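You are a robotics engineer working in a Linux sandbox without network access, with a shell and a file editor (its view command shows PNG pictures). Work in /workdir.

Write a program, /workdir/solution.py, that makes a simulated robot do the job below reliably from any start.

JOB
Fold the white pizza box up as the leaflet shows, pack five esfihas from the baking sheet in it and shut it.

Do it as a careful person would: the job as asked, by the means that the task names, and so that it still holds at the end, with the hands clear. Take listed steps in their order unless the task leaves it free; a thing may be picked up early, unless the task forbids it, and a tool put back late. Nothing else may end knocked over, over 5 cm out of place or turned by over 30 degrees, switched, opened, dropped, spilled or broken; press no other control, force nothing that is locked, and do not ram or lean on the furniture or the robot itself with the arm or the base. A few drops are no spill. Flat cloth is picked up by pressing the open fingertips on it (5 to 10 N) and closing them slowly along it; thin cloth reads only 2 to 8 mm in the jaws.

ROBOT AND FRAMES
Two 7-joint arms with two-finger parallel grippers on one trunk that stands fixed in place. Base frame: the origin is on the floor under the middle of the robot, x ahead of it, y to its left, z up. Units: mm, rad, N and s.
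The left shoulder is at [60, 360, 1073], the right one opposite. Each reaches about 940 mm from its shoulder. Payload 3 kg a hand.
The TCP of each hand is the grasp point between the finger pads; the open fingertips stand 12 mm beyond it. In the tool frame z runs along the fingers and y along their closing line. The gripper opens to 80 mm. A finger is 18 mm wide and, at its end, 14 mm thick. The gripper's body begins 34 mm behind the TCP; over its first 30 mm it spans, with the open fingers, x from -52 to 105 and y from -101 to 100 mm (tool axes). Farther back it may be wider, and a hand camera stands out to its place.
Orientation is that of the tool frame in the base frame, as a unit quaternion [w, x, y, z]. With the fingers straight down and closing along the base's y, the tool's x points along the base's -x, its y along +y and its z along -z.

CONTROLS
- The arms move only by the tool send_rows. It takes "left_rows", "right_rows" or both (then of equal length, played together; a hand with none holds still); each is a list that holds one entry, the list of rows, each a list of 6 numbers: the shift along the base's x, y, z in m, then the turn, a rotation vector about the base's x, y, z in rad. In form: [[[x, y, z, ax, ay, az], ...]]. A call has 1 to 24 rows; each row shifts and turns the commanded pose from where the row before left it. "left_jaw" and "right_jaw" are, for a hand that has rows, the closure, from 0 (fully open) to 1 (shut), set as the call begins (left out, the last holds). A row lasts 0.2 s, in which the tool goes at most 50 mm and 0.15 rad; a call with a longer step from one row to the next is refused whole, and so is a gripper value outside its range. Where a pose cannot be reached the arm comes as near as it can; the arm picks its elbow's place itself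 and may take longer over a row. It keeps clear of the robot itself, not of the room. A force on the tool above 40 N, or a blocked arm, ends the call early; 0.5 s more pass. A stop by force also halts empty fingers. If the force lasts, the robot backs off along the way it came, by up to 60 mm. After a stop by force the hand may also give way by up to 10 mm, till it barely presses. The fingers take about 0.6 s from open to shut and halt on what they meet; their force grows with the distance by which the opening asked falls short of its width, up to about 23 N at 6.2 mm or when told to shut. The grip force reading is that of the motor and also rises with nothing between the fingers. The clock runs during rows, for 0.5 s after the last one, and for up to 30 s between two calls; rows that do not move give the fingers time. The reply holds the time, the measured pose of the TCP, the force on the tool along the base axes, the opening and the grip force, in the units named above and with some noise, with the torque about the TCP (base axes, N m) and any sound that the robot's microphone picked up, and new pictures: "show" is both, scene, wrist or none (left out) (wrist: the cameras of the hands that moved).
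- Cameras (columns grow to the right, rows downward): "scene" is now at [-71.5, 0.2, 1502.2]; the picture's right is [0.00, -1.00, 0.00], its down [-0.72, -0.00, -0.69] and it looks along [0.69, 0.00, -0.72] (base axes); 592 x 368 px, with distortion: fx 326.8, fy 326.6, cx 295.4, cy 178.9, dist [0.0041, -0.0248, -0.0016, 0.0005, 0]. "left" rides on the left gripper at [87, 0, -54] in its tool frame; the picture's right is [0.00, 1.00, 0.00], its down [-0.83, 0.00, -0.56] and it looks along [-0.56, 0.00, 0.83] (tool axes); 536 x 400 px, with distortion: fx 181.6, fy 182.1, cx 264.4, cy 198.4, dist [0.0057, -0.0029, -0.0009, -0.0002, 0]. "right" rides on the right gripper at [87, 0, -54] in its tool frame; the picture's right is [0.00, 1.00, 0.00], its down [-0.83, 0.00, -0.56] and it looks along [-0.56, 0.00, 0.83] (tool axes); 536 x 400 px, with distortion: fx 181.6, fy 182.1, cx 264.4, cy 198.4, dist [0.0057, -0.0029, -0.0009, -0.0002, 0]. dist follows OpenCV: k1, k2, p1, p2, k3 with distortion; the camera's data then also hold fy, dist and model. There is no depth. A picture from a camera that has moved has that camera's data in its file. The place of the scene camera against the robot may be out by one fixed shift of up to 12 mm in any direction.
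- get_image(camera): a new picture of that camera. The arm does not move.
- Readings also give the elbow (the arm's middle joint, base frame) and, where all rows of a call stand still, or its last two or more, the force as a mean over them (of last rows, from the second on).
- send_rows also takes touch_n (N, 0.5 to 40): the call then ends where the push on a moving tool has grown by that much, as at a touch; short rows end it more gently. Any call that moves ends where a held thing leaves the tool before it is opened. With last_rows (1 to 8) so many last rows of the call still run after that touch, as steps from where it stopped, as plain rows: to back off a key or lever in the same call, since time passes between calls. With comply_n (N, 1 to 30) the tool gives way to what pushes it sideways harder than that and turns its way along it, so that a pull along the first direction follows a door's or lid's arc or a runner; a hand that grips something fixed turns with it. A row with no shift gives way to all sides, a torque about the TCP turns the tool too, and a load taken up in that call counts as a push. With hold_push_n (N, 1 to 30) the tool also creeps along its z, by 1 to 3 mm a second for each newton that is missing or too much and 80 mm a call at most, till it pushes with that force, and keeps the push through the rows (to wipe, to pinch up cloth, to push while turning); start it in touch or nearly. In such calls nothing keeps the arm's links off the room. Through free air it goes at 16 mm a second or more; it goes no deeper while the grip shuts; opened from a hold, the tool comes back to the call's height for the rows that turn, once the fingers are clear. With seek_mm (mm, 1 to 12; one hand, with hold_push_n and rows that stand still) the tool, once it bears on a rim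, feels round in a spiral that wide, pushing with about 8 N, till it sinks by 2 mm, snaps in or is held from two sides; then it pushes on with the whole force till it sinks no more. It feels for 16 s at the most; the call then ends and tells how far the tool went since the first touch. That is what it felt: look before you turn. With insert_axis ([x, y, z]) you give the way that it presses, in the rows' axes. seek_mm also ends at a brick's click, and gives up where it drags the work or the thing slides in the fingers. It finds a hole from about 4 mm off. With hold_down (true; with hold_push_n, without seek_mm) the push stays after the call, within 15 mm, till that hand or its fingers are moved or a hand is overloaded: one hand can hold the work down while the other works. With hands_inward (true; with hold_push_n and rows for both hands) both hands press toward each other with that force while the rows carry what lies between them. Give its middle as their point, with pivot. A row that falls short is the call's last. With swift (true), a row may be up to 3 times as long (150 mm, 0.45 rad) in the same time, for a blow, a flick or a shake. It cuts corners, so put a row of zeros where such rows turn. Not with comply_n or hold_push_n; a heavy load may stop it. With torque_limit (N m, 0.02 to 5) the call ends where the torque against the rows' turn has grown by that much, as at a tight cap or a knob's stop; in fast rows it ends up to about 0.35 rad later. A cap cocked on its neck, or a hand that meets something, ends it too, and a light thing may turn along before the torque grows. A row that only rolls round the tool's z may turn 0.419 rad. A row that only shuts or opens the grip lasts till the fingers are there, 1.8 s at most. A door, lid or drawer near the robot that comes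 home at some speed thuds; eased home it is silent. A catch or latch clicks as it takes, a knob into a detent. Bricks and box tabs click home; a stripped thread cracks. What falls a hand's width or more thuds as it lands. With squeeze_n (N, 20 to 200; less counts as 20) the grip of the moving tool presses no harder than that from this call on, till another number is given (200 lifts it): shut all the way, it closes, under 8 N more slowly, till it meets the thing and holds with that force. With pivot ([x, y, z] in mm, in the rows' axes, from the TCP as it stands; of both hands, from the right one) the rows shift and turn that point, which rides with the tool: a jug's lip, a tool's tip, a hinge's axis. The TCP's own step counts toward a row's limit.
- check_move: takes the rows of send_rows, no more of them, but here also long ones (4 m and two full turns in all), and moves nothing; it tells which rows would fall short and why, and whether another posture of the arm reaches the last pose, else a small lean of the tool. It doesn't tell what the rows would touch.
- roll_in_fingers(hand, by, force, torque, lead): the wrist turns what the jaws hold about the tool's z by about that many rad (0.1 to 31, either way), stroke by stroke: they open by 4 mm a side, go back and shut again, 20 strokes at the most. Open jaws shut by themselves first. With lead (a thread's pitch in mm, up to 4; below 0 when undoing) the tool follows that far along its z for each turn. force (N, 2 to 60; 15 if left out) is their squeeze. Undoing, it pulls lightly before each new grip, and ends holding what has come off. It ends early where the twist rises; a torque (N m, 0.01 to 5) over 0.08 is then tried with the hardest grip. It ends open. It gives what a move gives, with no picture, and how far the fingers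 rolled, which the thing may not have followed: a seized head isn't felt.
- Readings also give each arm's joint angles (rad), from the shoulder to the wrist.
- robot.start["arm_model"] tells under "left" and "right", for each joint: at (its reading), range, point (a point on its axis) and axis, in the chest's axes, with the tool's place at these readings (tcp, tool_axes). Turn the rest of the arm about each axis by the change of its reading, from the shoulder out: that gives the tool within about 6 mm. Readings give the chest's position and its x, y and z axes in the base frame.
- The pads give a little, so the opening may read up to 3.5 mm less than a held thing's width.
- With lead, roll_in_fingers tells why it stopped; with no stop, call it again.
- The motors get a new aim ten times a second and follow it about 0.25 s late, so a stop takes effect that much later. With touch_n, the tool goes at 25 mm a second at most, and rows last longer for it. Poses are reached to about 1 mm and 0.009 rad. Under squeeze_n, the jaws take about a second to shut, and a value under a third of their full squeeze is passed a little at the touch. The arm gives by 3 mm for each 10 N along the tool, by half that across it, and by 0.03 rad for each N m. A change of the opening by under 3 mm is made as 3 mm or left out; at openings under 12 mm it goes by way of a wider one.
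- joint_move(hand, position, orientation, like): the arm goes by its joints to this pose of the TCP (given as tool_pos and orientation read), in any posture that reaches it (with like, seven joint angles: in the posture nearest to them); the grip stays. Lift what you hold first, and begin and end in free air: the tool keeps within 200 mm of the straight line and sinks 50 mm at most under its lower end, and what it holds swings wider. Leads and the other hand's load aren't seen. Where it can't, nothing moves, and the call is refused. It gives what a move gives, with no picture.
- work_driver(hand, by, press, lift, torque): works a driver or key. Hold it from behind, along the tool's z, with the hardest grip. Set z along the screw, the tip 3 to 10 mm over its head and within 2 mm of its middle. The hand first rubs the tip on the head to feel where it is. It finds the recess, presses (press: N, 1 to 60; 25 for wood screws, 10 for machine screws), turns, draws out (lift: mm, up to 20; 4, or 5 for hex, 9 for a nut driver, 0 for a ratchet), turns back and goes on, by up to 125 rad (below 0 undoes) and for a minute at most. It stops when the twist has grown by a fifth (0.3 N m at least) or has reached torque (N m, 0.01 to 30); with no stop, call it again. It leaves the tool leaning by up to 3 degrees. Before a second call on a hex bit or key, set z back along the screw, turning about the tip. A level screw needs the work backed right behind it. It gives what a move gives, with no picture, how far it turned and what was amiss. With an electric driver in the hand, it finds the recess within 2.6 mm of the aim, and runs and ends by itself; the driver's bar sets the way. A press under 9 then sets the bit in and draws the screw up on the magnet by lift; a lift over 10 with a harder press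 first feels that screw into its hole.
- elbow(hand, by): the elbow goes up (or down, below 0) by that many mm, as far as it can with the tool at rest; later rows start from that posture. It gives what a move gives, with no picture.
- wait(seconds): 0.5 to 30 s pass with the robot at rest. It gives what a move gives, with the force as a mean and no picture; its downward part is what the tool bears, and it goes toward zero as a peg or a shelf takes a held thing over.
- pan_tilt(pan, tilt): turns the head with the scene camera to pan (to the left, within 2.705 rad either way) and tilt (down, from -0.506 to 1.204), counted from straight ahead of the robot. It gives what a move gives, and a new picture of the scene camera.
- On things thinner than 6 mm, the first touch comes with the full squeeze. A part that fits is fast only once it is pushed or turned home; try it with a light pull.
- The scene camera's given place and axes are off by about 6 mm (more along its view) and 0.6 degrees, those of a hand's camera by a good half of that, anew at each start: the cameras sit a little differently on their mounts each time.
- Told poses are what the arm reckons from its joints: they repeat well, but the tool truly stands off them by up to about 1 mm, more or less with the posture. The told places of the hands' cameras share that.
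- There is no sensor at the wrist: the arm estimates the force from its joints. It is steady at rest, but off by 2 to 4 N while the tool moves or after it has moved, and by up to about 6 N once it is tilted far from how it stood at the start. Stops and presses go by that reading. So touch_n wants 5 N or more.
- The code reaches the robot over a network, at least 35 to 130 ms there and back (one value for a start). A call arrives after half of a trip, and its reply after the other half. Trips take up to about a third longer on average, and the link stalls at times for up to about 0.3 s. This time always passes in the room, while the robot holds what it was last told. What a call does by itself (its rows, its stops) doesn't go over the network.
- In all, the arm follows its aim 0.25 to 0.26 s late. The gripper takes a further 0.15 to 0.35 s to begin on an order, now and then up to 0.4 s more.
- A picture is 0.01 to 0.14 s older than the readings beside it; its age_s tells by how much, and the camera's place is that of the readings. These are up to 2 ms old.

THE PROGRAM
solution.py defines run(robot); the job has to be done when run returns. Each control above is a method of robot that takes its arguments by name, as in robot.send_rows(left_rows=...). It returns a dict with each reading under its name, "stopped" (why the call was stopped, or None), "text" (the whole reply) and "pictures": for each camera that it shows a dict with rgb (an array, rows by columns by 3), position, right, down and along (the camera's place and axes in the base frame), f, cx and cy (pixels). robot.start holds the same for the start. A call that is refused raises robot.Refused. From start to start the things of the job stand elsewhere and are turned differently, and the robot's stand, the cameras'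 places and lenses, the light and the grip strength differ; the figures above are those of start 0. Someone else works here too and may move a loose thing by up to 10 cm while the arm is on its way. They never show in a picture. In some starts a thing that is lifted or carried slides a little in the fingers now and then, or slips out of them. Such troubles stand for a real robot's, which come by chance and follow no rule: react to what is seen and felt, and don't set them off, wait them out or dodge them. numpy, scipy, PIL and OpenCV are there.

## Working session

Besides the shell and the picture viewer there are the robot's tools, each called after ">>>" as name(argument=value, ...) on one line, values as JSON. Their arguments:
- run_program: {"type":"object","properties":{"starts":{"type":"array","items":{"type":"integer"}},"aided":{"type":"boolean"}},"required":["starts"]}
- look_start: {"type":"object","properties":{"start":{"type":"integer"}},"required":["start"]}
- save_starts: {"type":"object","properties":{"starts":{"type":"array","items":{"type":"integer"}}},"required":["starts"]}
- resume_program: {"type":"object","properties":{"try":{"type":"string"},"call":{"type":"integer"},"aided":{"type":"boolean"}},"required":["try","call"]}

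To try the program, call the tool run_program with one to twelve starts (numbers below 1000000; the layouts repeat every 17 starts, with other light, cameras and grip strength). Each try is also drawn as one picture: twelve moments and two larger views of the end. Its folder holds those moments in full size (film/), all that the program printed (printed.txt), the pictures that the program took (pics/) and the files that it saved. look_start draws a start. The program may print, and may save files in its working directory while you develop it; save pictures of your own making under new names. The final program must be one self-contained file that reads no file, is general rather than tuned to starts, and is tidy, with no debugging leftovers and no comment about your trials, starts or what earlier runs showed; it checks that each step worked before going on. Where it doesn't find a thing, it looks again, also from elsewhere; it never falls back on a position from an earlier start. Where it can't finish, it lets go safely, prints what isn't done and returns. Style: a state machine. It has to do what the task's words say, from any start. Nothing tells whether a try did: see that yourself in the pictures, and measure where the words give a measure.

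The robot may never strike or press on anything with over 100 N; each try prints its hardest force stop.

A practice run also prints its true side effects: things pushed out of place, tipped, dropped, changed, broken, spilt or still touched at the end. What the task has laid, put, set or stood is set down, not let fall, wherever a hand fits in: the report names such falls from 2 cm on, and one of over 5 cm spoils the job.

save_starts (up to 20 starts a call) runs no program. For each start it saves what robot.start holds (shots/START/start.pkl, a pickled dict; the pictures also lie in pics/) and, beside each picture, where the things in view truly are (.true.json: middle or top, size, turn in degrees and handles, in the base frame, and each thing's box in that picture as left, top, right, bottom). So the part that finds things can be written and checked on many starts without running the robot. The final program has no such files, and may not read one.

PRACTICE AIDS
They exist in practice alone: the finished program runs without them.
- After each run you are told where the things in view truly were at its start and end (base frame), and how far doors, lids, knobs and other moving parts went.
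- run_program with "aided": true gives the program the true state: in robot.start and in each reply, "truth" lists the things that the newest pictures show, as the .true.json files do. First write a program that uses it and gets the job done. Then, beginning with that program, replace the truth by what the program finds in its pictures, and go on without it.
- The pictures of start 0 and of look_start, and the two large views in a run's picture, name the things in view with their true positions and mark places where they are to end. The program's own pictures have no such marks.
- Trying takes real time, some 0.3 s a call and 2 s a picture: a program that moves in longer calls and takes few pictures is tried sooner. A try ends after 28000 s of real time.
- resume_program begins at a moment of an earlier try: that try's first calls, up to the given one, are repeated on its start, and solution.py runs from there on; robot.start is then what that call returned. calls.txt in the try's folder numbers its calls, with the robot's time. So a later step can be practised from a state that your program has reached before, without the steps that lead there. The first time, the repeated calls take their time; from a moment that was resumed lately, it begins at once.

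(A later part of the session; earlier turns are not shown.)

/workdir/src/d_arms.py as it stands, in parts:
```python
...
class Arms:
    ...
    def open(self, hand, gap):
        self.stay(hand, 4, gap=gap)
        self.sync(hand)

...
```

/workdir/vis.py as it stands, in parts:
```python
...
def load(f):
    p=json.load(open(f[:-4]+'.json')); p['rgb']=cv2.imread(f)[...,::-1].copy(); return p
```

```bash
cd /workdir; cat src/b_model.py src/c_vision.py
```

```text
# ---------------------------------------------------------------------------------------------
# The box: panels of card that turn about creases

CARD = 2.7
HALF_X, HALF_Y, WALL = 96.4, 101.6, 41.3
LID_HALF, LID_LENGTH, FLAP_WIDTH = 91.8, 192.1, 32


def mirrored(outline):
    return [(-x, y) for x, y in reversed(outline)]


def symmetric(half):
    return half + mirrored(half)


def both_sides(name, parent, crease, away, outline):
    """The far panel as given and its mirror image on the near side."""
    return {
        name.format('far'): (parent.format('far'), crease, away, outline),
        name.format('near'): (parent.format('near'), (-crease[0], crease[1]),
                              (-away[0], away[1]), mirrored(outline)),
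    }


# name: (parent, a point on the crease, direction away from the crease, outline when flat)
PANELS = {
    'base': (None, None, None, symmetric([(96.4, -101.6), (96.4, 101.6)])),
    **both_sides('{} side', 'base', (96.4, 0), (1, 0),
                 [(96.4, -98.3), (137.5, -98.3), (137.5, 98.3), (96.4, 98.3)]),
    **both_sides('{} front ear', '{} side', (0, -98.3), (0, -1),
                 [(99.7, -98.3), (99.7, -150.5), (125, -150.5), (135.4, -131), (135.4, -98.3)]),
    **both_sides('{} back ear', '{} side', (0, 98.3), (0, 1),
                 [(99.7, 98.3), (135.4, 98.3), (135.4, 128), (125, 147), (99.7, 147)]),
    'front wall': ('base', (0, -101.6), (0, -1), symmetric([(96.4, -142.8), (96.4, -101.6)])),
    'wall top': ('front wall', (0, -142.8), (0, -1), symmetric([(92, -149.4), (92, -142.8)])),
    'inner wall': ('wall top', (0, -149.4), (0, -1), symmetric(
        [(35, -188), (35, -191), (71, -191), (71, -188), (92, -188), (92, -149.4)])),
    'back wall': ('base', (0, 101.6), (0, 1), symmetric([(95.5, 101.6), (95.5, 142.9)])),
    'lid': ('back wall', (0, 142.9), (0, 1), symmetric([(91.8, 142.9), (91.8, 335)])),
    **both_sides('{} wing', 'lid', (91.8, 0), (1, 0),
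                 [(91.8, 148), (104, 154), (114.5, 164), (124.5, 184), (124.5, 316), (91.8, 328.5)]),
    'flap': ('lid', (0, 335), (0, 1), symmetric([(87, 335), (75, 367)])),
}
CREASES = list(PANELS)[1:]
BIG_PANELS = ('near side', 'far side', 'front wall', 'back wall', 'lid')


def edge_points(outline, spacing):
    """Points along a counter-clockwise outline, and its direction at each of them."""
    points, tangents = [], []
    corners = np.array([(x, y, 0.0) for x, y in outline])
    for start, end in zip(corners, np.roll(corners, -1, axis=0)):
        count = int(np.linalg.norm(end - start) / spacing + 0.3)
        points += [start + (end - start) * (i + 0.5) / count for i in range(count)]
        tangents += [unit(end - start)] * count
    return np.array(points), np.array(tangents)


# Edge points in the flat blank's frame. The picture is lighter on the left of each tangent, unless
# that is unsure; where the cut through the card faces the camera, it shows a brown line.
Edges = namedtuple('Edges', 'panel points tangents unsure brown trust')


class BoxModel:
    """Tells which edges of the box a camera sees. A state gives its pose and crease angles."""

    def __init__(self):
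        self.chart = np.zeros((1200, 600), np.uint8)
        points, tangents, panels = [], [], []
        for number, (_, _, _, outline) in enumerate(PANELS.values()):
            corners = np.rint((np.array(outline) + (150, 210)) * 2).astype(np.int32)
            cv2.fillPoly(self.chart, [corners], number + 1)
            along, tangent = edge_points(outline, 7)
            points.append(along + Z * CARD / 2)
            tangents.append(tangent)
            panels += [number] * len(along)
        self.all = Edges(np.array(panels), np.vstack(points), np.vstack(tangents), None, None, None)
        self.outward = np.cross(self.all.tangents, Z)
        self.neighbour = self.panel_at(self.all.points + 1.2 * self.outward)

    def panel_at(self, flat_points):
        cells = np.rint(np.clip((flat_points[..., :2] + (150, 210)) * 2, 0, (599, 1199)))
        return self.chart[cells[..., 1].astype(int), cells[..., 0].astype(int)].astype(int) - 1

    @staticmethod
    def frames(state):
        """For each panel, the frame that takes its points from the flat blank to the room."""
        base = Frame.level(state['x'], state['y'], state['z'], state['yaw'])
        frames = {'base': base.sub((0, 0, 0), turn(X, state['pitch']) @ turn(Y, state['roll']))}
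        for name in CREASES:
            parent, crease, away, _ = PANELS[name]
            frames[name] = frames[parent].turned((*crease, CARD / 2), (away[1], -away[0], 0),
                                                 state[name])
        return frames

    @staticmethod
    def placed(frames, edges):
        """The edge points and their tangents in the room."""
        origins = np.array([frame.origin for frame in frames.values()])[edges.panel]
        axes = np.array([frame.axes for frame in frames.values()])[edges.panel]
        return (origins + np.einsum('nij,nj->ni', axes, edges.points),
                np.einsum('nij,nj->ni', axes, edges.tangents))

    def first_hit(self, frames, eye, rays):
        """How far along each ray the nearest panel lies, and its number (-1 for none)."""
        nearest, panel = np.full(len(rays), np.inf), np.full(len(rays), -1)
        for number, frame in enumerate(frames.values()):
            start, way = frame.local(eye), rays @ frame.axes
            reach = (CARD / 2 - start[2]) / (way[:, 2] + 1e-9)
            hit = self.panel_at(start + reach[:, None] * way) == number
            hit &= (reach > 0) & (reach < nearest)
            nearest[hit], panel[hit] = reach[hit], number
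        return nearest, panel

    def seen(self, frames, view):
        """The edges that show. Card that faces up is lighter than the table and than steep card."""
        eye, own = view.camera().origin, self.all.panel
        points, tangents = self.placed(frames, self.all)
        normals = np.array([frame.axes[:, 2] for frame in frames.values()])
        faces = np.sign([frame.local(eye)[2] - CARD / 2 for frame in frames.values()])
        lit = np.append(faces * normals[:, 2] > 0.6, False)
        rays, distance = unit(points - eye), np.linalg.norm(points - eye, axis=1)
        aside = np.maximum(2.8 / distance, 1.5 / view.focal[0]) * faces[own]
        aside = aside[:, None] * unit(np.cross(rays, tangents))
        _, within = self.first_hit(frames, eye, unit(rays - aside))
        behind, beside = self.first_hit(frames, eye, unit(rays + aside))

        cut = self.neighbour < 0
        shown = cut | (beside < 0) | (lit[own] & ~lit[beside])
        shown &= (behind > distance - 3) | (beside == self.neighbour)
        shown &= within == own
        cut_facing = cut * -np.sum(np.cross(tangents, normals[own]) * rays, axis=1)
        brown = (cut_facing > 0.4) & ~lit[own]
        shown[brown] = self.first_hit(frames, eye, rays[brown])[0] > distance[brown] - 1
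        shown &= view.shows(points)
        bend = np.arccos(np.clip(np.sum(normals[own] * normals[self.neighbour], axis=1), -0.5, 1))
        inset = (~cut & (beside == self.neighbour) & (faces[own] > 0)) * np.tan(bend / 2)
        rim = np.where((cut_facing > 0) & ~lit[own], -faces[own], faces[own]) * ~brown
        flat = self.all.points + (rim[:, None] * Z - inset[:, None] * self.outward) * CARD / 2
        lighter = np.where(lit[beside] & ~lit[own], -faces[own], faces[own])
        return Edges(own[shown], flat[shown], (self.all.tangents * lighter[:, None])[shown],
                     (~lit[own] & ~lit[beside] & ~brown)[shown], brown[shown],
                     np.where(lit[own] | brown, 1, 0.5)[shown])


BOX = BoxModel()

# ---------------------------------------------------------------------------------------------
# Pictures

BINS = 16


class View:
    """A picture, its camera, and the parts of the robot that stood in its way."""

    def __init__(self, name, picture, mounts, blockers):
        self.name, self.picture, self.mounts, self.blockers = name, picture, mounts, blockers
        self.rgb = np.asarray(picture['rgb'])
        self.size = np.array(self.rgb.shape[1::-1])
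        self.told = Frame(picture['position'],
                          np.array([picture['right'], picture['down'], picture['along']]).T)
        self.focal = vec(picture['f'], picture.get('fy', picture['f']))
        self.middle = vec(picture['cx'], picture['cy'])
        self.distortion = vec(*picture.get('dist', [0] * 5))
        grey = cv2.GaussianBlur(self.rgb.astype(np.float32).mean(axis=2), (0, 0), 0.8)
        self.slope = np.dstack([cv2.Scharr(grey, -1, 1, 0), cv2.Scharr(grey, -1, 0, 1)]) / 32
        self.level = cv2.GaussianBlur(grey, (0, 0), 2.5) + 20
        colour = cv2.GaussianBlur(self.rgb.astype(np.float32), (0, 0), 0.8) + 1
        cast = np.median((colour / colour.mean(axis=2, keepdims=True)).reshape(-1, 3), axis=0)
        self.colour = colour / cast + 9
        self.warmth = (self.colour[..., 0] - self.colour[..., 2]) / self.colour.sum(axis=2)
        surround = cv2.medianBlur(np.clip(self.warmth * 400 + 128.5, 0, 255).astype(np.uint8), 15)
        self.brown = self.warmth - (surround.astype(np.float32) - 128) / 400
        self.maps = {}

    def camera(self):
        """The camera's frame, corrected by what is known of how it sits on its mount."""
        error = [self.mounts[self.name, i] for i in range(6)]
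        return self.told.sub(error[:3], turn(X, error[3]) @ turn(Y, error[4]) @ turn(Z, error[5]))

    def project(self, points):
        local = self.camera().local(points)
        depth = np.maximum(local[..., 2], 1e-3)
        x, y = np.clip(local[..., 0] / depth, -2, 2), np.clip(local[..., 1] / depth, -2, 2)
        k1, k2, p1, p2, k3 = self.distortion
        r2 = np.minimum(x * x + y * y, 4)
        radial = 1 + r2 * (k1 + r2 * (k2 + r2 * k3))
        return self.middle + self.focal * np.stack(
            [x * radial + 2 * p1 * x * y + p2 * (r2 + 2 * x * x),
             y * radial + 2 * p2 * x * y + p1 * (r2 + 2 * y * y)], axis=-1)

    def project_edges(self, points, tangents):
        """Pixels of edge points, and the direction in the picture towards their left."""
        pixels = self.project(points)
        along = unit(self.project(points + tangents) - pixels)
        return pixels, np.stack([along[..., 1], -along[..., 0]], axis=-1)

    def detail(self, points):
        """How much points count: fully where a millimetre fills half a pixel or more."""
        return np.minimum(2 * self.focal[0] / np.linalg.norm(points - self.told.origin, axis=-1), 1)

    def inside(self, pixels):
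        return np.all((pixels > 4) & (pixels < self.size - 5), axis=-1)

    def shows(self, points):
        """Which points are in the picture and not hidden by the robot."""
        shown = self.inside(self.project(points))
        eye = self.camera().origin
        rays, distance = unit(points - eye), np.linalg.norm(points - eye, axis=-1)
        for ball, radius in self.blockers:
            ahead = np.clip(rays @ (ball - eye), 0, distance)
            shown &= np.sum((ball - eye) ** 2) - ahead * (2 * rays @ (ball - eye) - ahead) > radius ** 2
        return shown

    @staticmethod
    def sample(image, pixels):
        flat = pixels.reshape(len(pixels), -1, 2).astype(np.float32)
        values = cv2.remap(image, flat, None, cv2.INTER_LINEAR, borderMode=cv2.BORDER_REPLICATE)
        return values.reshape(pixels.shape[:-1] + image.shape[2:])

    def edge_map(self, spread):
        """Edge strength (0 to 1) by direction, row and column, widened by `spread` pixels."""
        if spread not in self.maps:
            strength = np.clip((np.linalg.norm(self.slope, axis=2) / self.level - 0.02) / 0.05, 0, 1)
            direction = np.degrees(np.arctan2(self.slope[..., 1], self.slope[..., 0]))
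            disc = cv2.getStructuringElement(cv2.MORPH_ELLIPSE, (2 * spread + 1,) * 2)
            self.maps[spread] = np.array([
                cv2.dilate(strength * (np.abs(wrapped(direction - 360 * i / BINS)) < 20), disc)
                for i in range(BINS)])
        return self.maps[spread]

    def edge_score(self, points, tangents, tolerance, either_way=False):
        """Edge strength within about `tolerance` mm of each point; zero outside the picture."""
        distance = np.linalg.norm(points.reshape(-1, 3)[::7].mean(axis=0) - self.told.origin)
        strengths = self.edge_map(int(min(tolerance * self.focal[0] / distance, 8)))
        pixels, inward = self.project_edges(points, tangents)
        way = np.rint(np.arctan2(inward[..., 1], inward[..., 0]) * BINS / (2 * np.pi)).astype(int)
        column, row = np.moveaxis(np.rint(np.clip(pixels, 0, self.size - 1)).astype(int), -1, 0)
        score = strengths[way % BINS, row, column]
        if np.any(either_way):
            opposite = strengths[(way + BINS // 2) % BINS, row, column]
            score = np.maximum(score, opposite * either_way)
        return score * self.inside(pixels)

    def food(self):
        """Two masks: where the picture has the colours of an esfiha, and where those of its crust."""
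        red, green, blue = np.moveaxis(self.colour, 2, 0)
        warm = self.warmth > 0.14
        return np.dstack([warm, warm & (green - blue > 0.3 * (red - blue))]).astype(np.float32)

    def zoom(self, points):
        """How many pixels a millimetre fills at the points, but one at least."""
        return max(self.focal[0] / np.median(np.linalg.norm(points - self.told.origin, axis=1)), 1)

    def nearest_edges(self, pixels, inward, reach, edges):
        """For each pixel, the offset along `inward` to the likeliest edge, and its strength."""
        offsets = np.arange(-1.5 * reach - 1, 1.5 * reach + 1.1, 0.5)
        along = inward[:, ::-1] * (1, -1)
        grid = (pixels[:, None, None] + offsets[None, :, None, None] * inward[:, None, None]
                + vec(-1.2, 0, 1.2)[None, None, :, None] * along[:, None, None])
        slope = self.sample(self.slope, grid).mean(axis=2)
        rise = np.einsum('noi,ni->no', slope, inward)
        rise[edges.unsure] = np.abs(rise[edges.unsure])
        aslant = np.abs(np.einsum('noi,ni->no', slope, along))
        contrast = (rise - aslant) / self.sample(self.level, grid[:, :, 1])
        brown = self.sample(self.brown, grid).mean(axis=2)[edges.brown]
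        rise[edges.brown], contrast[edges.brown] = brown, 1.3 * brown
        strength = np.clip((contrast - 0.012) / 0.06, 0, 1)[:, 1:-1]
        before, at, after = rise[:, :-2], rise[:, 1:-1], rise[:, 2:]
        strength *= (at >= before) & (at > after)
        best = np.argmax(strength * np.exp(-0.5 * (offsets[1:-1] / reach) ** 2), axis=1)
        pick = np.arange(len(best)), best
        between = 0.25 * (after - before)[pick] / np.maximum((2 * at - before - after)[pick], 1e-6)
        return offsets[1:-1][best] + np.clip(between, -0.25, 0.25), strength[pick]


def place_outline(outlines, places, tolerance, keep):
    """The `keep` places (x, y, z, yaw) where outlines lie best on the edges in their views."""
    scores = np.zeros(len(places))
    for yaw in np.unique(places[:, 3]):
        chosen, axes = places[:, 3] == yaw, turn(Z, yaw)
        for view, points, tangents, either_way in outlines:
            scores[chosen] += view.edge_score(places[chosen, None, :3] + points @ axes.T,
                                              tangents @ axes.T, tolerance, either_way).sum(axis=1)
    best = []
    for _ in range(keep):
        best.append(places[np.argmax(scores)])
        near = np.linalg.norm(places[:, :2] - best[-1][:2], axis=1) < 2.5 * tolerance
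        scores[near & (np.abs(wrapped(places[:, 3] - best[-1][3])) < 9)] = -1
    return best


def grid_of(*ranges):
    return np.stack(np.meshgrid(*ranges), axis=-1).reshape(-1, len(ranges))


def around(middle, reach, step):
    return middle + step * np.arange(-int(reach / step), int(reach / step) + 1)


def sightings(state, views):
    """The views that show edges of the box, each with those edges, their points and tangents."""
    frames = BOX.frames(state)
    seen = [(view, BOX.seen(frames, view)) for view in views]
    return [(view, edges, *BOX.placed(frames, edges)) for view, edges in seen if len(edges.panel) > 5]


def fit_box(state, views, doubts, reach=4.0):
    """Draws the model onto the edges in the views.

    `doubts` names what may change, with how far off it may be: entries of the state, or of the
    cameras' mounts, which are corrected in place.
    """
    state, mounts = dict(state), views[0].mounts
    homes = [state if name in state else mounts for name in doubts]
    sigma = vec(*doubts.values())
    prior = vec(*[home[name] for home, name in zip(homes, doubts)])

    def misses(values):
        for home, name, value in zip(homes, doubts, values):
            home[name] = value
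        frames = BOX.frames(state)
        return np.concatenate([
            np.sum((view.project(BOX.placed(frames, edges)[0]) - target) * across, axis=1)
            for view, edges, target, across, _ in matches])

    values = prior.copy()
    for width in np.geomspace(reach, 1.2, 5):
        matches = []
        for view, edges, points, tangents in sightings(state, views):
            pixels, inward = view.project_edges(points, tangents)
            zoom = view.zoom(points)
            offset, strength = view.nearest_edges(pixels, inward, width * zoom, edges)
            matches.append((view, edges, pixels + offset[:, None] * inward, inward / zoom,
                            strength * view.detail(points) * edges.trust))
        if not matches:
            break
        strength = np.concatenate([match[-1] for match in matches])
        miss = misses(values)
        slopes = np.array([misses(values + 0.01 * step) - miss for step in np.eye(len(values))]).T
        slopes /= 0.01
        change = np.zeros(len(values))
        for scale in np.geomspace(width, 0.4 * width, 6):
            weight = strength / (1 + ((miss + slopes @ change) / scale) ** 2) ** 2
            change = -np.linalg.solve(slopes.T * weight @ slopes + np.diag(sigma ** -2),
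                                      slopes.T * weight @ miss + (values - prior) / sigma ** 2)
        values = values + change
        misses(values)
    return state


def support(state, views):
    """For each panel: how many of its edge points are in sight, and how many lie on an edge."""
    shown, found = np.zeros((2, len(PANELS)))
    for view, edges, points, tangents in sightings(state, views):
        zoom, weight = view.zoom(points), view.detail(points) * edges.trust
        offset, strength = view.nearest_edges(*view.project_edges(points, tangents), zoom, edges)
        on_edge = np.minimum(2 * strength, 1) * (np.abs(offset) < 1.3 * zoom)
        np.add.at(shown, edges.panel, weight)
        np.add.at(found, edges.panel, weight * on_edge)
    return shown, found


def merit(state, views):
    shown, found = support(state, views)
    return found.sum() - 0.35 * shown.sum()


def agreement(state, views):
    shown, found = support(state, views)
    return found.sum() / max(shown.sum(), 60)


PLACE = {'x': 20, 'y': 20, 'yaw': 8}


def search_box(state, views, reach, swing, doubts):
    """Finds the box within `reach` mm and `swing` degrees of where the state has it."""
    base = Frame.level(state['x'], state['y'], state['z'], state['yaw'])
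    outlines = [(view, base.local(points[::3]), tangents[::3] @ base.axes,
                 (edges.unsure | edges.brown)[::3])
                for view, edges, points, tangents in sightings(state, views)]
    step = np.clip(reach / 8, 4, 12)
    places = grid_of(around(state['x'], reach, step), around(state['y'], reach, step),
                     [state['z']], around(state['yaw'], swing, step / 3))
    fits = [fit_box({**state, 'x': x, 'y': y, 'yaw': yaw}, views, doubts)
            for x, y, _, yaw in place_outline(outlines, places, 0.7 * step, 4)]
    return max(fits, key=lambda fit: merit(fit, views))


def scan_crease(state, views, name):
    """The state with that crease at the angle which suits the views best.

    A small panel shows few edges, so it takes clear evidence to put it far from where it should be.
    """
    small = name not in BIG_PANELS

    def worth(angle):
        expected = small and abs(angle - state[name]) < 10
        return merit({**state, name: angle}, views) + 6 * expected

    angles = range(-20, 101, 4) if small else range(0, 97, 2)
    return {**state, name: max((state[name], *angles), key=worth)}


# ---------------------------------------------------------------------------------------------
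# The table, the baking sheet and the esfihas

ESFIHA_RADIUS, ESFIHA_HEIGHT = 25.5, 18
SHEET_HALF, SHEET_RIM, SHEET_FLOOR = (90, 130), 10, 4


def in_the_open(view, box, points):
    """Which points neither the robot nor the box hides."""
    eye = view.camera().origin
    nearest, _ = BOX.first_hit(BOX.frames(box), eye, unit(points - eye))
    return view.shows(points) & (nearest > np.linalg.norm(points - eye, axis=1))


def find_table_edge(views, box, height):
    """The table's front edge, as a frame whose x points across it, over the table."""
    along = np.arange(-350, 400, 10.0)

    def score(x, yaw, tolerance):
        points = Frame.level(x, box['y'], height, yaw).world(along[:, None] * Y)
        total = 0
        for view, clear in zip(views, sights):
            on_edge = view.edge_score(points, turn(Z, yaw) @ Y, tolerance, either_way=True)
            total += np.log(0.1 + on_edge[clear].sum() / max(clear.sum(), 15))
        return total

    line = np.c_[np.full_like(along, box['x'] - 150), box['y'] + along, np.full_like(along, height)]
    sights = [view.shows(line) for view in views]
    x, yaw = max(grid_of(np.arange(box['x'] - 400, box['x'], 4), around(0, 9, 1.5)),
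                 key=lambda place: score(*place, 4))
    points = Frame.level(x, box['y'], height, yaw).world(along[:, None] * Y)
    sights = [in_the_open(view, box, points) for view in views]
    places = grid_of(around(x, 8, 1), around(yaw, 1.5, 0.5))
    scores = vec(*[score(*place, 0) for place in places])
    x, yaw = np.average(places, axis=0, weights=np.exp(4 * (scores - scores.max())))
    return Frame.level(x, box['y'], height, yaw)


def find_esfihas(views, box, height, xs, ys):
    """The middles of the esfihas that lie at about that height over the grid, clearest first."""
    cell = xs[1] - xs[0]
    points = grid_of(xs, ys, [height + 0.7 * ESFIHA_HEIGHT])
    colours, weights = np.zeros((len(ys), len(xs), 2)), np.zeros((len(ys), len(xs), 1))
    for view in views:
        steep = np.abs(unit(points - view.told.origin)[:, 2])
        weight = (in_the_open(view, box, points) * view.detail(points) ** 2 * steep ** 3)
        weight = weight.reshape(weights.shape)
        colours += weight * view.sample(view.food(), view.project(points).reshape(colours.shape))
        weights += weight
    warm, crust = np.moveaxis(colours / (weights + 1e-3), 2, 0)
    offsets = around(0, 42, cell)
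    radius = np.hypot(*np.meshgrid(offsets, offsets)) / ESFIHA_RADIUS

    def share(mask, inner, outer):
        ring = ((radius >= inner) & (radius < outer)).astype(float)
        return cv2.filter2D(mask, -1, ring / ring.sum(), borderType=cv2.BORDER_CONSTANT)

    score = (share(warm, 0, 1) - share(warm, 1.2, 1.6)) * (share(crust, 0.7, 1.05) > 0.3)
    score, found = score.ravel(), []
    while score.max() > 0.42:
        middle = points[np.argmax(score)]
        found.append(vec(middle[0], middle[1], height))
        score[np.linalg.norm(points - middle, axis=1) < 1.7 * ESFIHA_RADIUS] = 0
    return found


def centre_esfiha(view, middle):
    """Moves the middle till the outline of an esfiha there covers the colours in the picture."""
    warm = view.food()[..., 0]
    angles = np.arange(0, 360, 15)
    circle = np.c_[cosd(angles), sind(angles), 0 * angles]

    def outline(middle, radius):
        rims = np.vstack([middle + radius * circle + z * Z for z in (3, ESFIHA_HEIGHT - 3)])
        hull = cv2.convexHull(np.rint(view.project(rims) * 16).astype(np.int32))
        return cv2.fillConvexPoly(np.zeros_like(warm), hull, 1, shift=4)

    def centroid(mask):
        moments = cv2.moments(mask)
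        return vec(moments['m10'], moments['m01']) / max(moments['m00'], 1)

    for _ in range(5):
        miss = (centroid(warm * outline(middle, ESFIHA_RADIUS + 4))
                - centroid(outline(middle, ESFIHA_RADIUS)))
        slopes = view.project(middle + 9 * Z + np.array([X, Y])) - view.project(middle + 9 * Z)
        middle = middle + vec(*np.clip(np.linalg.solve(slopes.T, miss), -6, 6), 0)
    return middle


def rectangle(half_x, half_y):
    return symmetric([(half_x, -half_y), (half_x, half_y)])


def find_sheet(views, height, near):
    """The frame of the baking sheet, which lies within reach of the point `near`."""
    points, tangents = edge_points(rectangle(*SHEET_HALF), 14)
    outlines = [(view, points, tangents, True) for view in views]
    places = grid_of(around(near[0], 90, 6), around(near[1], 90, 6), [height + SHEET_RIM - 2],
                     np.arange(0, 180, 3.0))
    rough = place_outline(outlines, places, 5, 4)
    places = np.vstack([grid_of(around(x, 8, 1.5), around(y, 8, 1.5), [z], around(yaw, 3, 0.75))
                        for x, y, z, yaw in rough])
    x, y, _, yaw = place_outline(outlines, places, 1, 1)[0]
    return Frame.level(x, y, height, yaw)


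def find_checks(view, sheet):
    """Where the red checks of the crumpled towel are."""
    points = grid_of(np.arange(560, 1100, 4.0), np.arange(40, 660, 4.0), [sheet.origin[2] + 30])
    red, green, blue = view.sample(view.colour, view.project(points)[:, None])[:, 0].T
    points = points[(red > 1.7 * green) & (green - blue < 0.15 * (red - blue)) & view.shows(points)
                    & (beyond(points, sheet, SHEET_HALF) > 30)]
    if len(points):
        points = points[np.linalg.norm(points - np.median(points, axis=0), axis=1) < 170]
    return points


def beyond(points, frame, half):
    """How far points lie outside (below zero: inside) a rectangle about the frame, seen from above."""
    excess = np.abs(frame.local(points)[..., :2]) - half
    return np.linalg.norm(np.maximum(excess, 0), axis=-1) + np.minimum(excess.max(axis=-1), 0)
```

```bash
cd /workdir; grep -E "^(STATE|CRUTCH|LOOK|SETBACK)" runs/077_start109/log.txt | cut -c1-260 | head -60; echo; grep -E "^(CRUTCH|LOOKFAIL|SETBACK)" -B2 runs/077_start107/log.txt | cut -c1-260
```

```text
STATE survey at call 0 t=0 table 740.0 edge None sheet None clock 03:20
STATE overhang at call 4 t=2 table 740.0 edge [460.6   0.1] sheet [700.6 -94.5 174.8] clock 04:34
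LOOK 7 err [ 1.   2.2  0.3 -0.2] agr 0.68 n2 5s 
STATE calibrate at call 14 t=41 table 739.9 edge [460.6   0.1] sheet [700.6 -94.5 174.8] clock 05:30
LOOK 17 err [ 1.8  0.7 -0.8 -0.4] agr 0.76 n2 4s 
LOOK 21 err [-2.   1.7 -0.8 -0.4] agr 0.58 n2 93s 
LOOK 24 err [-0.9  0.4 -0.8 -0.3] agr 0.69 n2 5s 
STATE overhang at call 25 t=58 table 739.9 edge [459.3  -0. ] sheet [697.8 -96.  174. ] clock 25:34
LOOK 28 err [ 0.2  2.  -0.8 -0. ] agr 0.83 n2 5s 
STATE calibrate at call 34 t=131 table 740.0 edge [459.3  -0. ] sheet [697.8 -96.  174. ] clock 26:43
LOOK 37 err [ 0.2  1.1 -0.7  0.2] agr 0.69 n2 4s 
STATE overhang at call 37 t=135 table 740.0 edge [459.3  -0. ] sheet [697.8 -96.  174. ] clock 27:02
STATE near_side at call 37 t=135 table 740.0 edge [459.3  -0. ] sheet [697.8 -96.  174. ] clock 27:03
LOOK 40 err [-0.7  1.4 -0.7 -0.1] agr 0.83 n2 4s 
STATE tidy_towel at call 45 t=182 table 740.0 edge [459.3  -0. ] sheet [697.8 -96.  174. ] clock 28:07
STATE far_side at call 45 t=182 table 740.0 edge [459.3  -0. ] sheet [697.8 -96.  174. ] clock 28:07
LOOK 48 err [ 0.3  0.4 -0.9 -0.2] agr 0.89 n1 1s 
LOOK 59 err [0.7 2.8 0.3 0.1] agr 0.68 n1 3s FS 59/60 
STATE far_ears at call 59 t=223 table 740.0 edge [459.3  -0. ] sheet [697.8 -96.  174. ] clock 29:38
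LOOK 69 err [1.3 2.5 0.3 0.1] agr 0.66 n1 3s FS 54/54 FFE 92/93 FBE 92/89 
STATE near_ears at call 69 t=254 table 740.0 edge [459.3  -0. ] sheet [697.8 -96.  174. ] clock 30:56
LOOK 79 err [-0.1  0.8 -0.7 -0.1] agr 0.61 n1 3s NS 55/55 
LOOK 87 err [0.4 2.1 0.3 0.4] agr 0.74 n1 2s NS 82/82 
LOOK 98 err [0.1 1.7 0.3 0. ] agr 0.74 n1 3s NS 84/82 NFE 92/90 NBE 92/90 
STATE front_wall at call 98 t=336 table 740.0 edge [459.3  -0. ] sheet [697.8 -96.  174. ] clock 33:57
SETBACK front_wall the right hand fell short of its aim JL [-0.2  0.5  0.2  2.2 -0.2  0.4 -0.7] JR [ 0.4  1.5  0.6  0.4  0.1  1.3 -0.3]
STATE regroup at call 106 t=359 table 740.0 edge [459.3  -0. ] sheet [697.8 -96.  174. ] clock 34:39
LOOK 109 err [-0.2  1.5 -0.7 -0.4] agr 0.62 n2 12s FS 61/60? NS 79/82 FW 1/0 
STATE front_wall at call 109 t=363 table 740.0 edge [459.3  -0. ] sheet [697.8 -96.  174. ] clock 35:07
SETBACK front_wall the right hand fell short of its aim JL [-0.2  0.5  0.2  2.2 -0.2  0.4 -0.7] JR [ 0.4  1.5  0.6  0.5  0.   1.2 -0.3]
STATE regroup at call 123 t=413 table 740.0 edge [459.3  -0. ] sheet [697.8 -96.  174. ] clock 36:24
LOOK 126 err [ 0.2  0.6 -0.7 -0.4] agr 0.66 n2 15s FS 75/60 NS 79/82 FW 0/0? 
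CRUTCH far side
STATE front_wall at call 126 t=417 table 740.0 edge [459.3  -0. ] sheet [697.8 -96.  174. ] clock 36:54
SETBACK front_wall the right hand fell short of its aim JL [-0.2  0.5  0.2  2.2 -0.2  0.4 -0.7] JR [ 0.4  1.5  0.6  0.5  0.   1.2 -0.3]
STATE regroup at call 140 t=471 table 740.0 edge [459.3  -0. ] sheet [697.8 -96.  174. ] clock 38:01
LOOK 143 err [ 0.5  1.1 -0.7 -0.5] agr 0.61 n2 12s FS 60/60? NS 80/82 FW 1/0 
STATE front_wall at call 143 t=475 table 740.0 edge [459.3  -0. ] sheet [697.8 -96.  174. ] clock 38:23
SETBACK front_wall the right hand fell short of its aim JL [-0.2  0.5  0.1  2.2 -0.2  0.5 -0.7] JR [ 0.3  1.5  0.6  0.5  0.   1.2 -0.3]

  230 raise_back_wall:1556 L[ -1 381 141] F[ 2  0 -2] g79.9/0 |   
  231 ease:1103 R[ -59 -104    9] F[1 2 0] g9.4/21 | box 581 201 742 y0 t0  
SETBACK raise_lid the right hand fell short of its aim JL [-0.4  0.6 -0.2  1.7  0.8  1.5 -1. ] JR [ 0.9  0.8 -0.1  1.8  0.1  0.6  0.7]
--
  256 hover:1017 L[ 19 191 259] F[ 2 -1  1] g79.9/0 |   
LOOK 257 err [1.2 4.7 0.1 0.3] agr 0.59 n1 3s BW 25/91? LID 22/10 
CRUTCH lid
--
  270 pick_esfiha:1716 R[  67 -226   52] F[-1  2 -1] g60.8/0 |   
  271 pick_esfiha:1717 R[  66 -225   22] F[0 0 2] g61.2/0 |  stopped in row 3 (right hand): the force on the tool passed its limit at 40 N (the readings are from after the 
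SETBACK pack stopped in row 3 (right hand): the force on the tool passed its limit at 40 N (the readings are from after the stop); the commanded pose is now the measured one JL [-0.1  0.1 -0.   2.2  0.2  1.  -1.3] JR [ 0.6  0.8 -0.2  1.8  0.2  0.6  0.5]
```

```bash
cd /workdir; sed -n '/STATE raise_lid at call 22/,/STATE pack at call 27/p' runs/077_start107/log.txt | cut -c1-250; cat dry.py
```

```text
STATE raise_lid at call 229 t=696 table 739.8 edge [458.    0.2] sheet [ 638.  -115.5  139.5] clock 48:27
  230 raise_back_wall:1556 L[ -1 381 141] F[ 2  0 -2] g79.9/0 |   
  231 ease:1103 R[ -59 -104    9] F[1 2 0] g9.4/21 | box 581 201 742 y0 t0  
SETBACK raise_lid the right hand fell short of its aim JL [-0.4  0.6 -0.2  1.7  0.8  1.5 -1. ] JR [ 0.9  0.8 -0.1  1.8  0.1  0.6  0.7]
  232 let_go:1112 R[ -59 -105   17] F[ 0  1 -1] g9.4/21 | box 580 200 748 y0 t1  
  233 let_go:1113 R[ -59 -105   17] F[ 0  1 -1] g40.3/0 | box 580 199 741 y1 t0  
  234 let_go:1114 R[ -58 -104   82] F[ 1  1 -1] g40.3/0 |   
STATE regroup at call 234 t=712 table 739.8 edge [458.    0.2] sheet [ 638.  -115.5  139.5] clock 48:54
  235 regroup:1191 L[-24 261 279] F[ 2 -1 -1] g79.9/0 R[ -17 -164  219] F[1 2 0] g79.9/0 | LID=5  
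LOOK 237 err [-0.5 -0.1  0.1 -0.8] agr 0.55 n2 10s BW -3/33? LID 5/5 
STATE raise_lid at call 237 t=716 table 739.8 edge [458.    0.2] sheet [ 638.  -115.5  139.5] clock 49:14
  238 hold_front:1148 R[-57 -98  75] F[2 0 1] g34.2/0 | BW=1  
  239 hold_front:1149 R[-57 -98  16] F[1 1 0] g34.2/0 |   
  240 close_on:1087 R[-57 -98  15] F[1 1 0] g9.4/21 |   
  241 hover:1017 L[ 20 190 260] F[1 0 0] g79.9/0 |   
  242 slide_to:1161 R[-53 -97  15] F[1 1 1] g9.4/21 | box 585 201 742 y0 t0  
  243 press:1096 R[-56 -98  15] F[-1 -1  7] g9.4/21 |   
  244 press:1097 R[-56 -97  15] F[-4 -5 20] g9.4/21 |   
LOOK 245 err [0.9 5.  0.1 0.3] agr 0.55 n1 2s BW -6/1 LID 7/5? 
  246 raise_back_wall:1556 L[  1 382 139] F[ 1  0 -1] g79.9/0 |   
  247 ease:1103 R[ -60 -104   17] F[ 0  1 -2] g9.4/21 |   
  248 raise_back_wall:1560 R[ -57 -105   16] F[ 1  0 -2] g9.4/21 | box 587 196 784 y0 t24  
  249 raise_back_wall:1561 L[  0 333  96] F[ 1  1 -2] g79.9/0 |   
  250 raise_back_wall:1563 L[  0 304  86] F[2 1 0] g79.9/0 R[-57 -99  15] F[-1  1  0] g9.4/21 | LID=13 box 587 206 742 y0 t0  
  251 press:1096 R[-56 -99  15] F[-2  0  5] g9.4/21 |   
  252 press:1097 R[-56 -98  15] F[-7 -3 21] g9.4/21 |   
  253 raise_back_wall:1569 L[  1 128  76] F[ 1  0 -1] g79.9/0 | BW=81 LID=23 FBE=89 box 589 207 742 y0 t0  
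  254 raise_back_wall:1570 L[  1 101  67] F[2 2 1] g79.6/0 | BW=91 LID=30 FBE=90  
  255 raise_back_wall:1571 L[  1 359 163] F[ 2 -1  0] g79.9/0 | LID=10  
  256 hover:1017 L[ 19 191 259] F[ 2 -1  1] g79.9/0 |   
LOOK 257 err [1.2 4.7 0.1 0.3] agr 0.59 n1 3s BW 25/91? LID 22/10 
CRUTCH lid
STATE pack at call 257 t=779 table 739.8 edge [458.    0.2] sheet [ 638.  -115.5  139.5] clock 51:35
  258 ease:1103 R[ -61 -104   15] F[1 2 0] g9.4/21 | box 587 206 742 y0 t0  
  259 slide_to:1161 R[ -82 -145   15] F[ 0  1 -1] g9.4/21 | box 566 165 742 y1 t0  
  260 let_go:1113 R[-57 -98  15] F[ 0  1 -1] g34.2/0 |   
  261 let_go:1114 R[-57 -99  80] F[-1  2 -2] g34.2/0 |   
  262 hover:1017 L[ 30 249 260] F[ 0 -1  0] g79.9/0 |   
  263 hover:1017 R[ -9 -30 150] F[-1  1 -1] g79.9/0 |   
LOOK 265 err [-1.6  1.3  0.1 -0.4] agr 0.57 n2 4s BW 30/91? 
INBOX true
  266 look_at_sheet:1757 R[  58 -282  209] F[-1  0  0] g79.9/0 |   
  268 pick_esfiha:1709 R[  64 -226   81] F[0 1 0] g79.9/0 |   
  270 pick_esfiha:1716 R[  67 -226   52] F[-1  2 -1] g60.8/0 |   
  271 pick_esfiha:1717 R[  66 -225   22] F[0 0 2] g61.2/0 |  stopped in row 3 (right hand): the force on the tool passed its limit at 40 N (the readings are from after the 
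SETBACK pack stopped in row 3 (right hand): the force on the tool passed its limit at 40 N (the readings are from after the stop); the commanded pose is now the measured one JL [-0.1  0.1 -0.   2.2  0.2  1.  -1.3] JR [ 0.6  0.8 -0.2  1.8  0.2  0.6  0
  272 back_off:1128 R[  66 -224   86] F[ 1  2 -1] g60.8/0 |   
STATE regroup at call 272 t=822 table 739.8 edge [458.    0.2] sheet [ 639.5 -117.   138.8] clock 52:46
  273 regroup:1191 L[ -6 139 279] F[ 2  0 -1] g79.9/0 R[  -7 -287  219] F[1 2 0] g79.9/0 | BW=33  
LOOK 275 err [-1.8  2.9  0.1 -0.9] agr 0.52 n2 8s BW 24/33 LID 19/10 
STATE pack at call 275 t=826 table 739.8 edge [458.    0.2] sheet [ 639.5 -117.   138.8] clock 53:06
# offline dry run: reach margins (mm) of every commanded pose, per call site
import sys,json,pickle
exec(''.join(open(f'/workdir/src/{n}.py').read() for n in('a_geom','b_model','c_vision','d_arms','e_job')))
import ik as IK
np.set_printoptions(precision=0,suppress=True,linewidth=200)
LAY={0:(458,637,195,-17,661,-145,135),1:(408,642,258,-32,584,-151,-135),2:(458,666,277,-21,661,-194,128),3:(408,639,300,-15,605,-23,107),4:(408,574,327,-32,598,-107,-82),5:(458,672,242,-11,638,-118,139),6:(458,612,224,-18,618,-240,-77),7:(458,628,279,29,710,-140,0),8:(458,708,203,-5,604,-148,-156),9:(408,606,286,-12,619,-143,-104),10:(458,656,206,-1,674,-158,-166),11:(458,641,198,-13,638,-160,104),12:(458,641,264,2,645,-153,-104),13:(408,590,247,-6,638,-156,5),14:(458,628,175,-18,648,-214,108),15:(408,657,292,8,570,-150,0),16:(408,643,248,-27,613,-169,147)}
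def margin(h,f):
    d=f.world((0,0,-207))-SHOULDER[h]; a=d@f.axes[:,2]; r=np.sqrt(max(d@d-a*a,0)); return 717-np.hypot(r-88,a)
def dry(n,full=False):
    e,bx,by,byaw,sx,sy,syaw=LAY[n]; rec={}; Q={}
    s=pickle.load(open(f'/workdir/shots/{n}/start.pkl','rb'))
    T=[t for c in('scene','left','right') for t in json.load(open(f'/workdir/shots/{n}/pics/000_{c}.true.json'))['things']]
    E=[vec(*p,744) for p in {tuple(t['centre'][:2]) for t in T if t['name']=='esfiha'}]
    class R: start=s; Refused=KeyError
    job=Job(R); A=job.arms; inside=[]
    def move(ways,gaps=None,**o):
        fr=sys._getframe(); st=[]
        while fr:
            if fr.f_locals.get('self') is job and fr.f_code.co_name!='run': st.append('%s:%d'%(fr.f_code.co_name,fr.f_lineno-OFF))
            fr=fr.f_back
        for h,ps in ways.items():
            for p in ps:
                k=(st[-1]+('>'+st[0] if len(st)>1 else ''),h[0]); m=margin(h,p)
                if full and m>0:
                    er,Q[h]=IK.ik(h,p.origin,p.axes,Q.get(h))
                    if er>3: er,Q[h]=IK.ik(h,p.origin,p.axes)
                    if er>3: m=-1000-er
                rec[k]=min(rec.get(k,999),m)
            A.aim[h]=ps[-1]
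        return 'touch_n' not in o
    A.unwind=lambda *a:None; A.wound_up=lambda h:False; A.holds=lambda h:True; A.move=move; A.pose=lambda h:A.aim[h]; A.send=lambda *a:True; A.gap=lambda h:9.4; A.squeeze=lambda h:4; A.views=lambda *a:[]
    job.look=lambda *a,**k:0; job.require=job.check_grip=lambda *a:None
    job.edge=Frame.level(e,220,740,0); job.sheet=Frame.level(sx,sy,740,syaw); job.box.update(x=bx,y=by,yaw=byaw)
    def cal(): job.calibrated=True; job.table=job.box['z']=740; return 'overhang'
    job.calibrate=cal
    job.look_in_box=lambda:list(inside); job.look_at_sheet=lambda:([],list(E)); globals()['find_sheet']=lambda *a:job.sheet
    def pick(m,o):
        h=job.grip_heading(m,o); A.travel({RIGHT:job.over(m,h,75)},830); A.go(RIGHT,job.over(m,h,0)); E[:]=[p for p in E if p is not m]; return m,h
    job.pick_esfiha=pick; carry=job.carry_esfiha
    def carry2(m,h,spot,o): carry(m,h,spot,o); inside.append(spot)
    job.carry_esfiha=carry2; st='overhang'; places=[]
    while st!='done':
        st=getattr(job,st)()
        if st in('near_side','far_ears','far_wing','shut_lid'): places.append(vec(job.box['x'],job.box['y'],job.box['yaw']))
    return rec,places
OFF=sum(len(open(f'/workdir/src/{n}.py').readlines()) for n in('a_geom','b_model','c_vision','d_arms'))
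if __name__=='__main__':
    full='full' in sys.argv; ns=[int(a) for a in sys.argv[1:] if a.isdigit()] or LAY; W={}
    for n in ns:
        rec,pl=dry(n,full); print(n,*pl)
        for k,m in rec.items():
            if m<12: W.setdefault(k,[]).append('%d:%d'%(n,m))
    for k,v in W.items(): print(*k,*v)
```

```bash
cd /workdir; sed -n '/STATE near_ears/,$p' runs/077_start104/log.txt | cut -c1-220 | head -40; ls runs/077_start103/pics runs/077_start120/pics | head -80
```

```text
STATE near_ears at call 88 t=390 table 739.7 edge [458.9   0.1] sheet [ 656.9 -192.   127.5] clock 31:46
  89 take_side:1080 L[112  55  90] F[0 1 0] g52.0/0 |   
  90 take_side:1081 L[113  54  13] F[0 1 1] g52.0/0 |   
  91 take_side:1082 L[97 54  6] F[0 1 0] g52.0/0 |   
  92 close_on:1087 L[96 54  7] F[-3  0  1] g2.8/20 | FS=89 box 571 220 741 y45 t0  
  93 press:1096 L[96 54  7] F[-4  1  8] g2.8/19 |   
  94 press:1097 L[96 54  7] F[-7  5 20] g2.8/20 |   
  95 let_go:1113 R[-103    0   19] F[ 0  0 -2] g39.8/0 | NS=55  
  96 let_go:1114 R[-146   -9   67] F[ 0 -1  0] g39.8/0 |   
  97 hover:1017 R[-65 -50 150] F[1 2 0] g79.8/0 |   
LOOK 98 err [-0.8 -0.5 -1.  -0.4] agr 0.69 n1 3s NS 56/55 
  99 near_ears:1417 R[-145  -35   24] F[-1  1  0] g0.0/13 |   
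  100 near_ears:1420 R[-81 -34  24] F[-2  2  4] g0.0/12 | NS=133 box 577 221 741 y46 t0  
  101 near_ears:1426 R[-80 -34  23] F[-4  1  8] g0.0/12 | NS=136  
  102 near_ears:1426 R[-79 -34  22] F[-3  0 10] g0.0/12 | NS=138 NFE=-3 NBE=-3  
  103 near_ears:1426 R[-79 -34  21] F[-2  0 13] g0.0/12 | NS=140 NFE=-6 NBE=-6  
  104 near_ears:1427 R[-124  -35   81] F[-1  2  1] g0.0/13 | NS=80 NFE=-0 NBE=-0  
  105 hover:1017 R[-65 -50 150] F[-1  0 -1] g80.0/0 |   
LOOK 106 err [-0.1 -0.1 -0.   0.5] agr 0.82 n1 3s NS 80/80 
  107 fold_ear:1386 R[-74 -37 147] F[ 1  1 -1] g0.0/15 |   
SETBACK near_ears the right hand fell short of its aim JL [-0.1  0.6  0.1  2.2 -0.2  0.4 -0.6] JR [ 0.5  0.6  0.4  1.7 -0.4  0.6  0.2]
  108 let_go:1112 L[95 57  6] F[1 2 4] g2.8/20 | box 573 221 741 y45 t0  
  109 let_go:1113 L[95 57  6] F[0 2 0] g39.8/0 | FS=59  
  110 let_go:1114 L[94 58 69] F[-1  1  0] g39.8/0 |   
STATE regroup at call 110 t=454 table 739.7 edge [458.9   0.1] sheet [ 656.9 -192.   127.5] clock 33:55
  111 regroup:1191 L[175 195 279] F[-1  2  0] g79.8/0 R[-132 -100  218] F[ 1  3 -1] g80.0/0 |   
LOOK 113 err [ 0.2  0.1 -1.   0. ] agr 0.67 n2 13s FS 56/59? NS 77/80 NFE 0/-0 NBE 0/-0 
STATE near_ears at call 113 t=458 table 739.7 edge [458.9   0.1] sheet [ 656.9 -192.   127.5] clock 34:18
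  114 take_side:1080 L[112  54  90] F[-2  1 -2] g51.8/0 |   
  115 take_side:1081 L[112  56  13] F[-1  1  0] g51.8/0 |   
  116 take_side:1082 L[96 55  7] F[1 2 1] g51.8/0 |   
  117 close_on:1087 L[96 55  7] F[1 2 1] g2.8/20 | FS=90  
  118 press:1096 L[97 55  7] F[-1  5  9] g2.8/20 |   
  119 press:1097 L[97 55  7] F[-4  7 19] g2.8/20 |   
  120 hover:1017 R[-64 -50 150] F[ 1  0 -1] g80.0/0 |   
LOOK 121 err [-0.4 -0.3 -1.   0.1] agr 0.84 n1 3s NS 80/80 
  122 near_ears:1417 R[-145  -35   23] F[1 1 1] g0.0/14 |   
  123 near_ears:1420 R[-81 -36  25] F[-7  0  6] g0.0/13 | NS=137 NFE=-2 NBE=-2  
  124 near_ears:1426 R[-80 -36  24] F[-6 -1 10] g0.0/14 | NS=139 NFE=-6 NBE=-6  
  125 near_ears:1426 R[-79 -36  24] F[-5 -2 13] g0.0/14 | NS=141 NFE=-9 NBE=-10  
runs/077_start103/pics:
000_left.json
000_left.png
000_right.json
000_right.png
000_scene.json
000_scene.png
002_scene.json
002_scene.png
003_left.json
003_left.png
004_right.json
004_right.png
007_left.json
007_left.png
008_right.json
008_right.png
021_scene.json
021_scene.png
025_left.json
025_left.png
028_left.json
028_left.png
031_left.json
031_left.png
038_left.json
038_left.png
046_scene.json
046_scene.png
048_scene.json
048_scene.png
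050_scene.json
050_scene.png

runs/077_start120/pics:
000_left.json
000_left.png
000_right.json
000_right.png
000_scene.json
000_scene.png
002_scene.json
002_scene.png
003_left.json
003_left.png
004_right.json
004_right.png
005_scene.json
005_scene.png
009_left.json
009_left.png
012_left.json
012_left.png
014_left.json
014_left.png
021_left.json
021_left.png
029_scene.json
029_scene.png
031_scene.json
031_scene.png
033_scene.json
033_scene.png
035_scene.json
035_scene.png
037_scene.json
037_scene.png
042_left.json
042_left.png
```

```bash
cd /workdir; sed -n '/STATE pack at call 275/,/STATE shut/p' runs/077_start107/log.txt | grep -E "PICK|INBOX|SETB" | cut -c1-250; ls runs/077_start107/ runs/077_start107/pics | grep -E "26[5-9]|27[0-9]|txt"; cat runs/077_start107/printed.txt | head; python3 - <<'P'
import pickle,glob
for n in (257,265,275):
    d=pickle.load(open(f'/workdir/runs/077_start107/look_{n:03d}.pkl','rb'))
    print(n,[t['centre'] for t in d['E']])
for f in sorted(glob.glob('/workdir/runs/077_start107/look_*.pkl'))[:3]+sorted(glob.glob('/workdir/runs/077_start107/look_*.pkl'))[-7:]:
    d=pickle.load(open(f,'rb')); print(f[-7:],[t['centre'] for t in d['E']])
P
```

```text
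INBOX true
PICK [723.  -83.4 743.8] 190 rough err [-1. -1.] err [-0.  -0.4 -0.2] squeeze 2.9
INBOX [42.4 45.4] true [44. 45. 12.]
PICK [627.7 -88.  743.8] 170 rough err [ 1. -2.] err [-0.3  0.  -0.2] squeeze 4.7
INBOX [-44.6  43.9] [42.5 45.7] true [-44.  46.  12.] [44. 45. 12.]
PICK [ 577.3 -123.3  743.8] 180 rough err [-0. -2.] err [-0.7  0.7 -0.2] squeeze 4.4
INBOX [-43.3  42.7] [41.3 43.9] [-1.   0.9] true [-44.  46.  12.] [44. 45. 12.] [ 0.  2. 12.]
PICK [ 669.1 -145.4  743.8] 180 rough err [-4.  1.] err [ 0.1 -0.4 -0.2] squeeze 3.3
INBOX [-44.   43.5] [41.4 44.4] [ 40.9 -40.1] [-0.4  0.8] true [-44.  47.  12.] [44. 45. 12.] [ 0.  2. 12.] [ 44. -43.  12.]
PICK [ 615.8 -207.4  743.8] 180 rough err [2. 3.] err [ 0.8 -0.4 -0.2] squeeze 5.0
INBOX [-43.5  43.1] [41.1 44.3] [ 40.9 -39.8] [-43.2 -38.9] [-1.9 -0.3] true [-44.  46.  12.] [44. 45. 12.] [ 0.  2. 12.] [ 44. -43.  12.] [-44. -42.  12.]
calls.txt
log.txt
look_265.pkl
look_275.pkl
look_279.pkl
printed.txt
state_272.pkl
state_275.pkl
267_left.json
267_left.png
275_left.json
275_left.png
276_right.json
276_right.png
raise_lid: the right hand fell short of its aim
pack: stopped in row 3 (right hand): the force on the tool passed its limit at 40 N (the readings are from after the stop); the commanded pose is now the measured one
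257 [[669.0, -146.0, 753.0], [578.0, -123.0, 753.0], [615.0, -208.0, 753.0], [723.0, -84.0, 753.0], [634.0, -58.0, 753.0]]
265 [[669.0, -146.0, 753.0], [578.0, -123.0, 753.0], [615.0, -208.0, 753.0], [723.0, -84.0, 753.0], [634.0, -58.0, 753.0]]
275 [[628.0, -88.0, 753.0], [578.0, -123.0, 753.0], [615.0, -208.0, 753.0], [723.0, -84.0, 753.0], [669.0, -146.0, 753.0]]
007.pkl [[669.0, -146.0, 753.0], [578.0, -123.0, 753.0], [615.0, -208.0, 753.0], [723.0, -84.0, 753.0], [634.0, -58.0, 753.0]]
016.pkl [[669.0, -146.0, 753.0], [578.0, -123.0, 753.0], [615.0, -208.0, 753.0], [723.0, -84.0, 753.0], [634.0, -58.0, 753.0]]
020.pkl [[669.0, -146.0, 753.0], [578.0, -123.0, 753.0], [615.0, -208.0, 753.0], [723.0, -84.0, 753.0], [634.0, -58.0, 753.0]]
279.pkl [[628.0, -88.0, 753.0], [578.0, -123.0, 753.0], [615.0, -208.0, 753.0], [723.0, -84.0, 753.0], [669.0, -146.0, 753.0]]
293.pkl [[628.0, -88.0, 753.0], [609.0, 212.0, 752.0], [615.0, -208.0, 753.0], [669.0, -146.0, 753.0], [578.0, -123.0, 753.0]]
307.pkl [[521.0, 212.0, 752.0], [609.0, 212.0, 752.0], [615.0, -208.0, 753.0], [669.0, -146.0, 753.0], [578.0, -123.0, 753.0]]
321.pkl [[521.0, 212.0, 752.0], [609.0, 212.0, 752.0], [566.0, 168.0, 752.0], [669.0, -146.0, 753.0], [615.0, -208.0, 753.0]]
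335.pkl [[521.0, 212.0, 752.0], [609.0, 212.0, 752.0], [566.0, 168.0, 752.0], [610.0, 124.0, 752.0], [615.0, -208.0, 753.0]]
349.pkl [[521.0, 212.0, 752.0], [609.0, 212.0, 752.0], [566.0, 168.0, 752.0], [610.0, 124.0, 752.0], [522.0, 124.0, 752.0]]
367.pkl [[522.0, 208.0, 752.0], [610.0, 208.0, 752.0], [567.0, 163.0, 752.0], [611.0, 119.0, 752.0], [523.0, 119.0, 752.0]]
```

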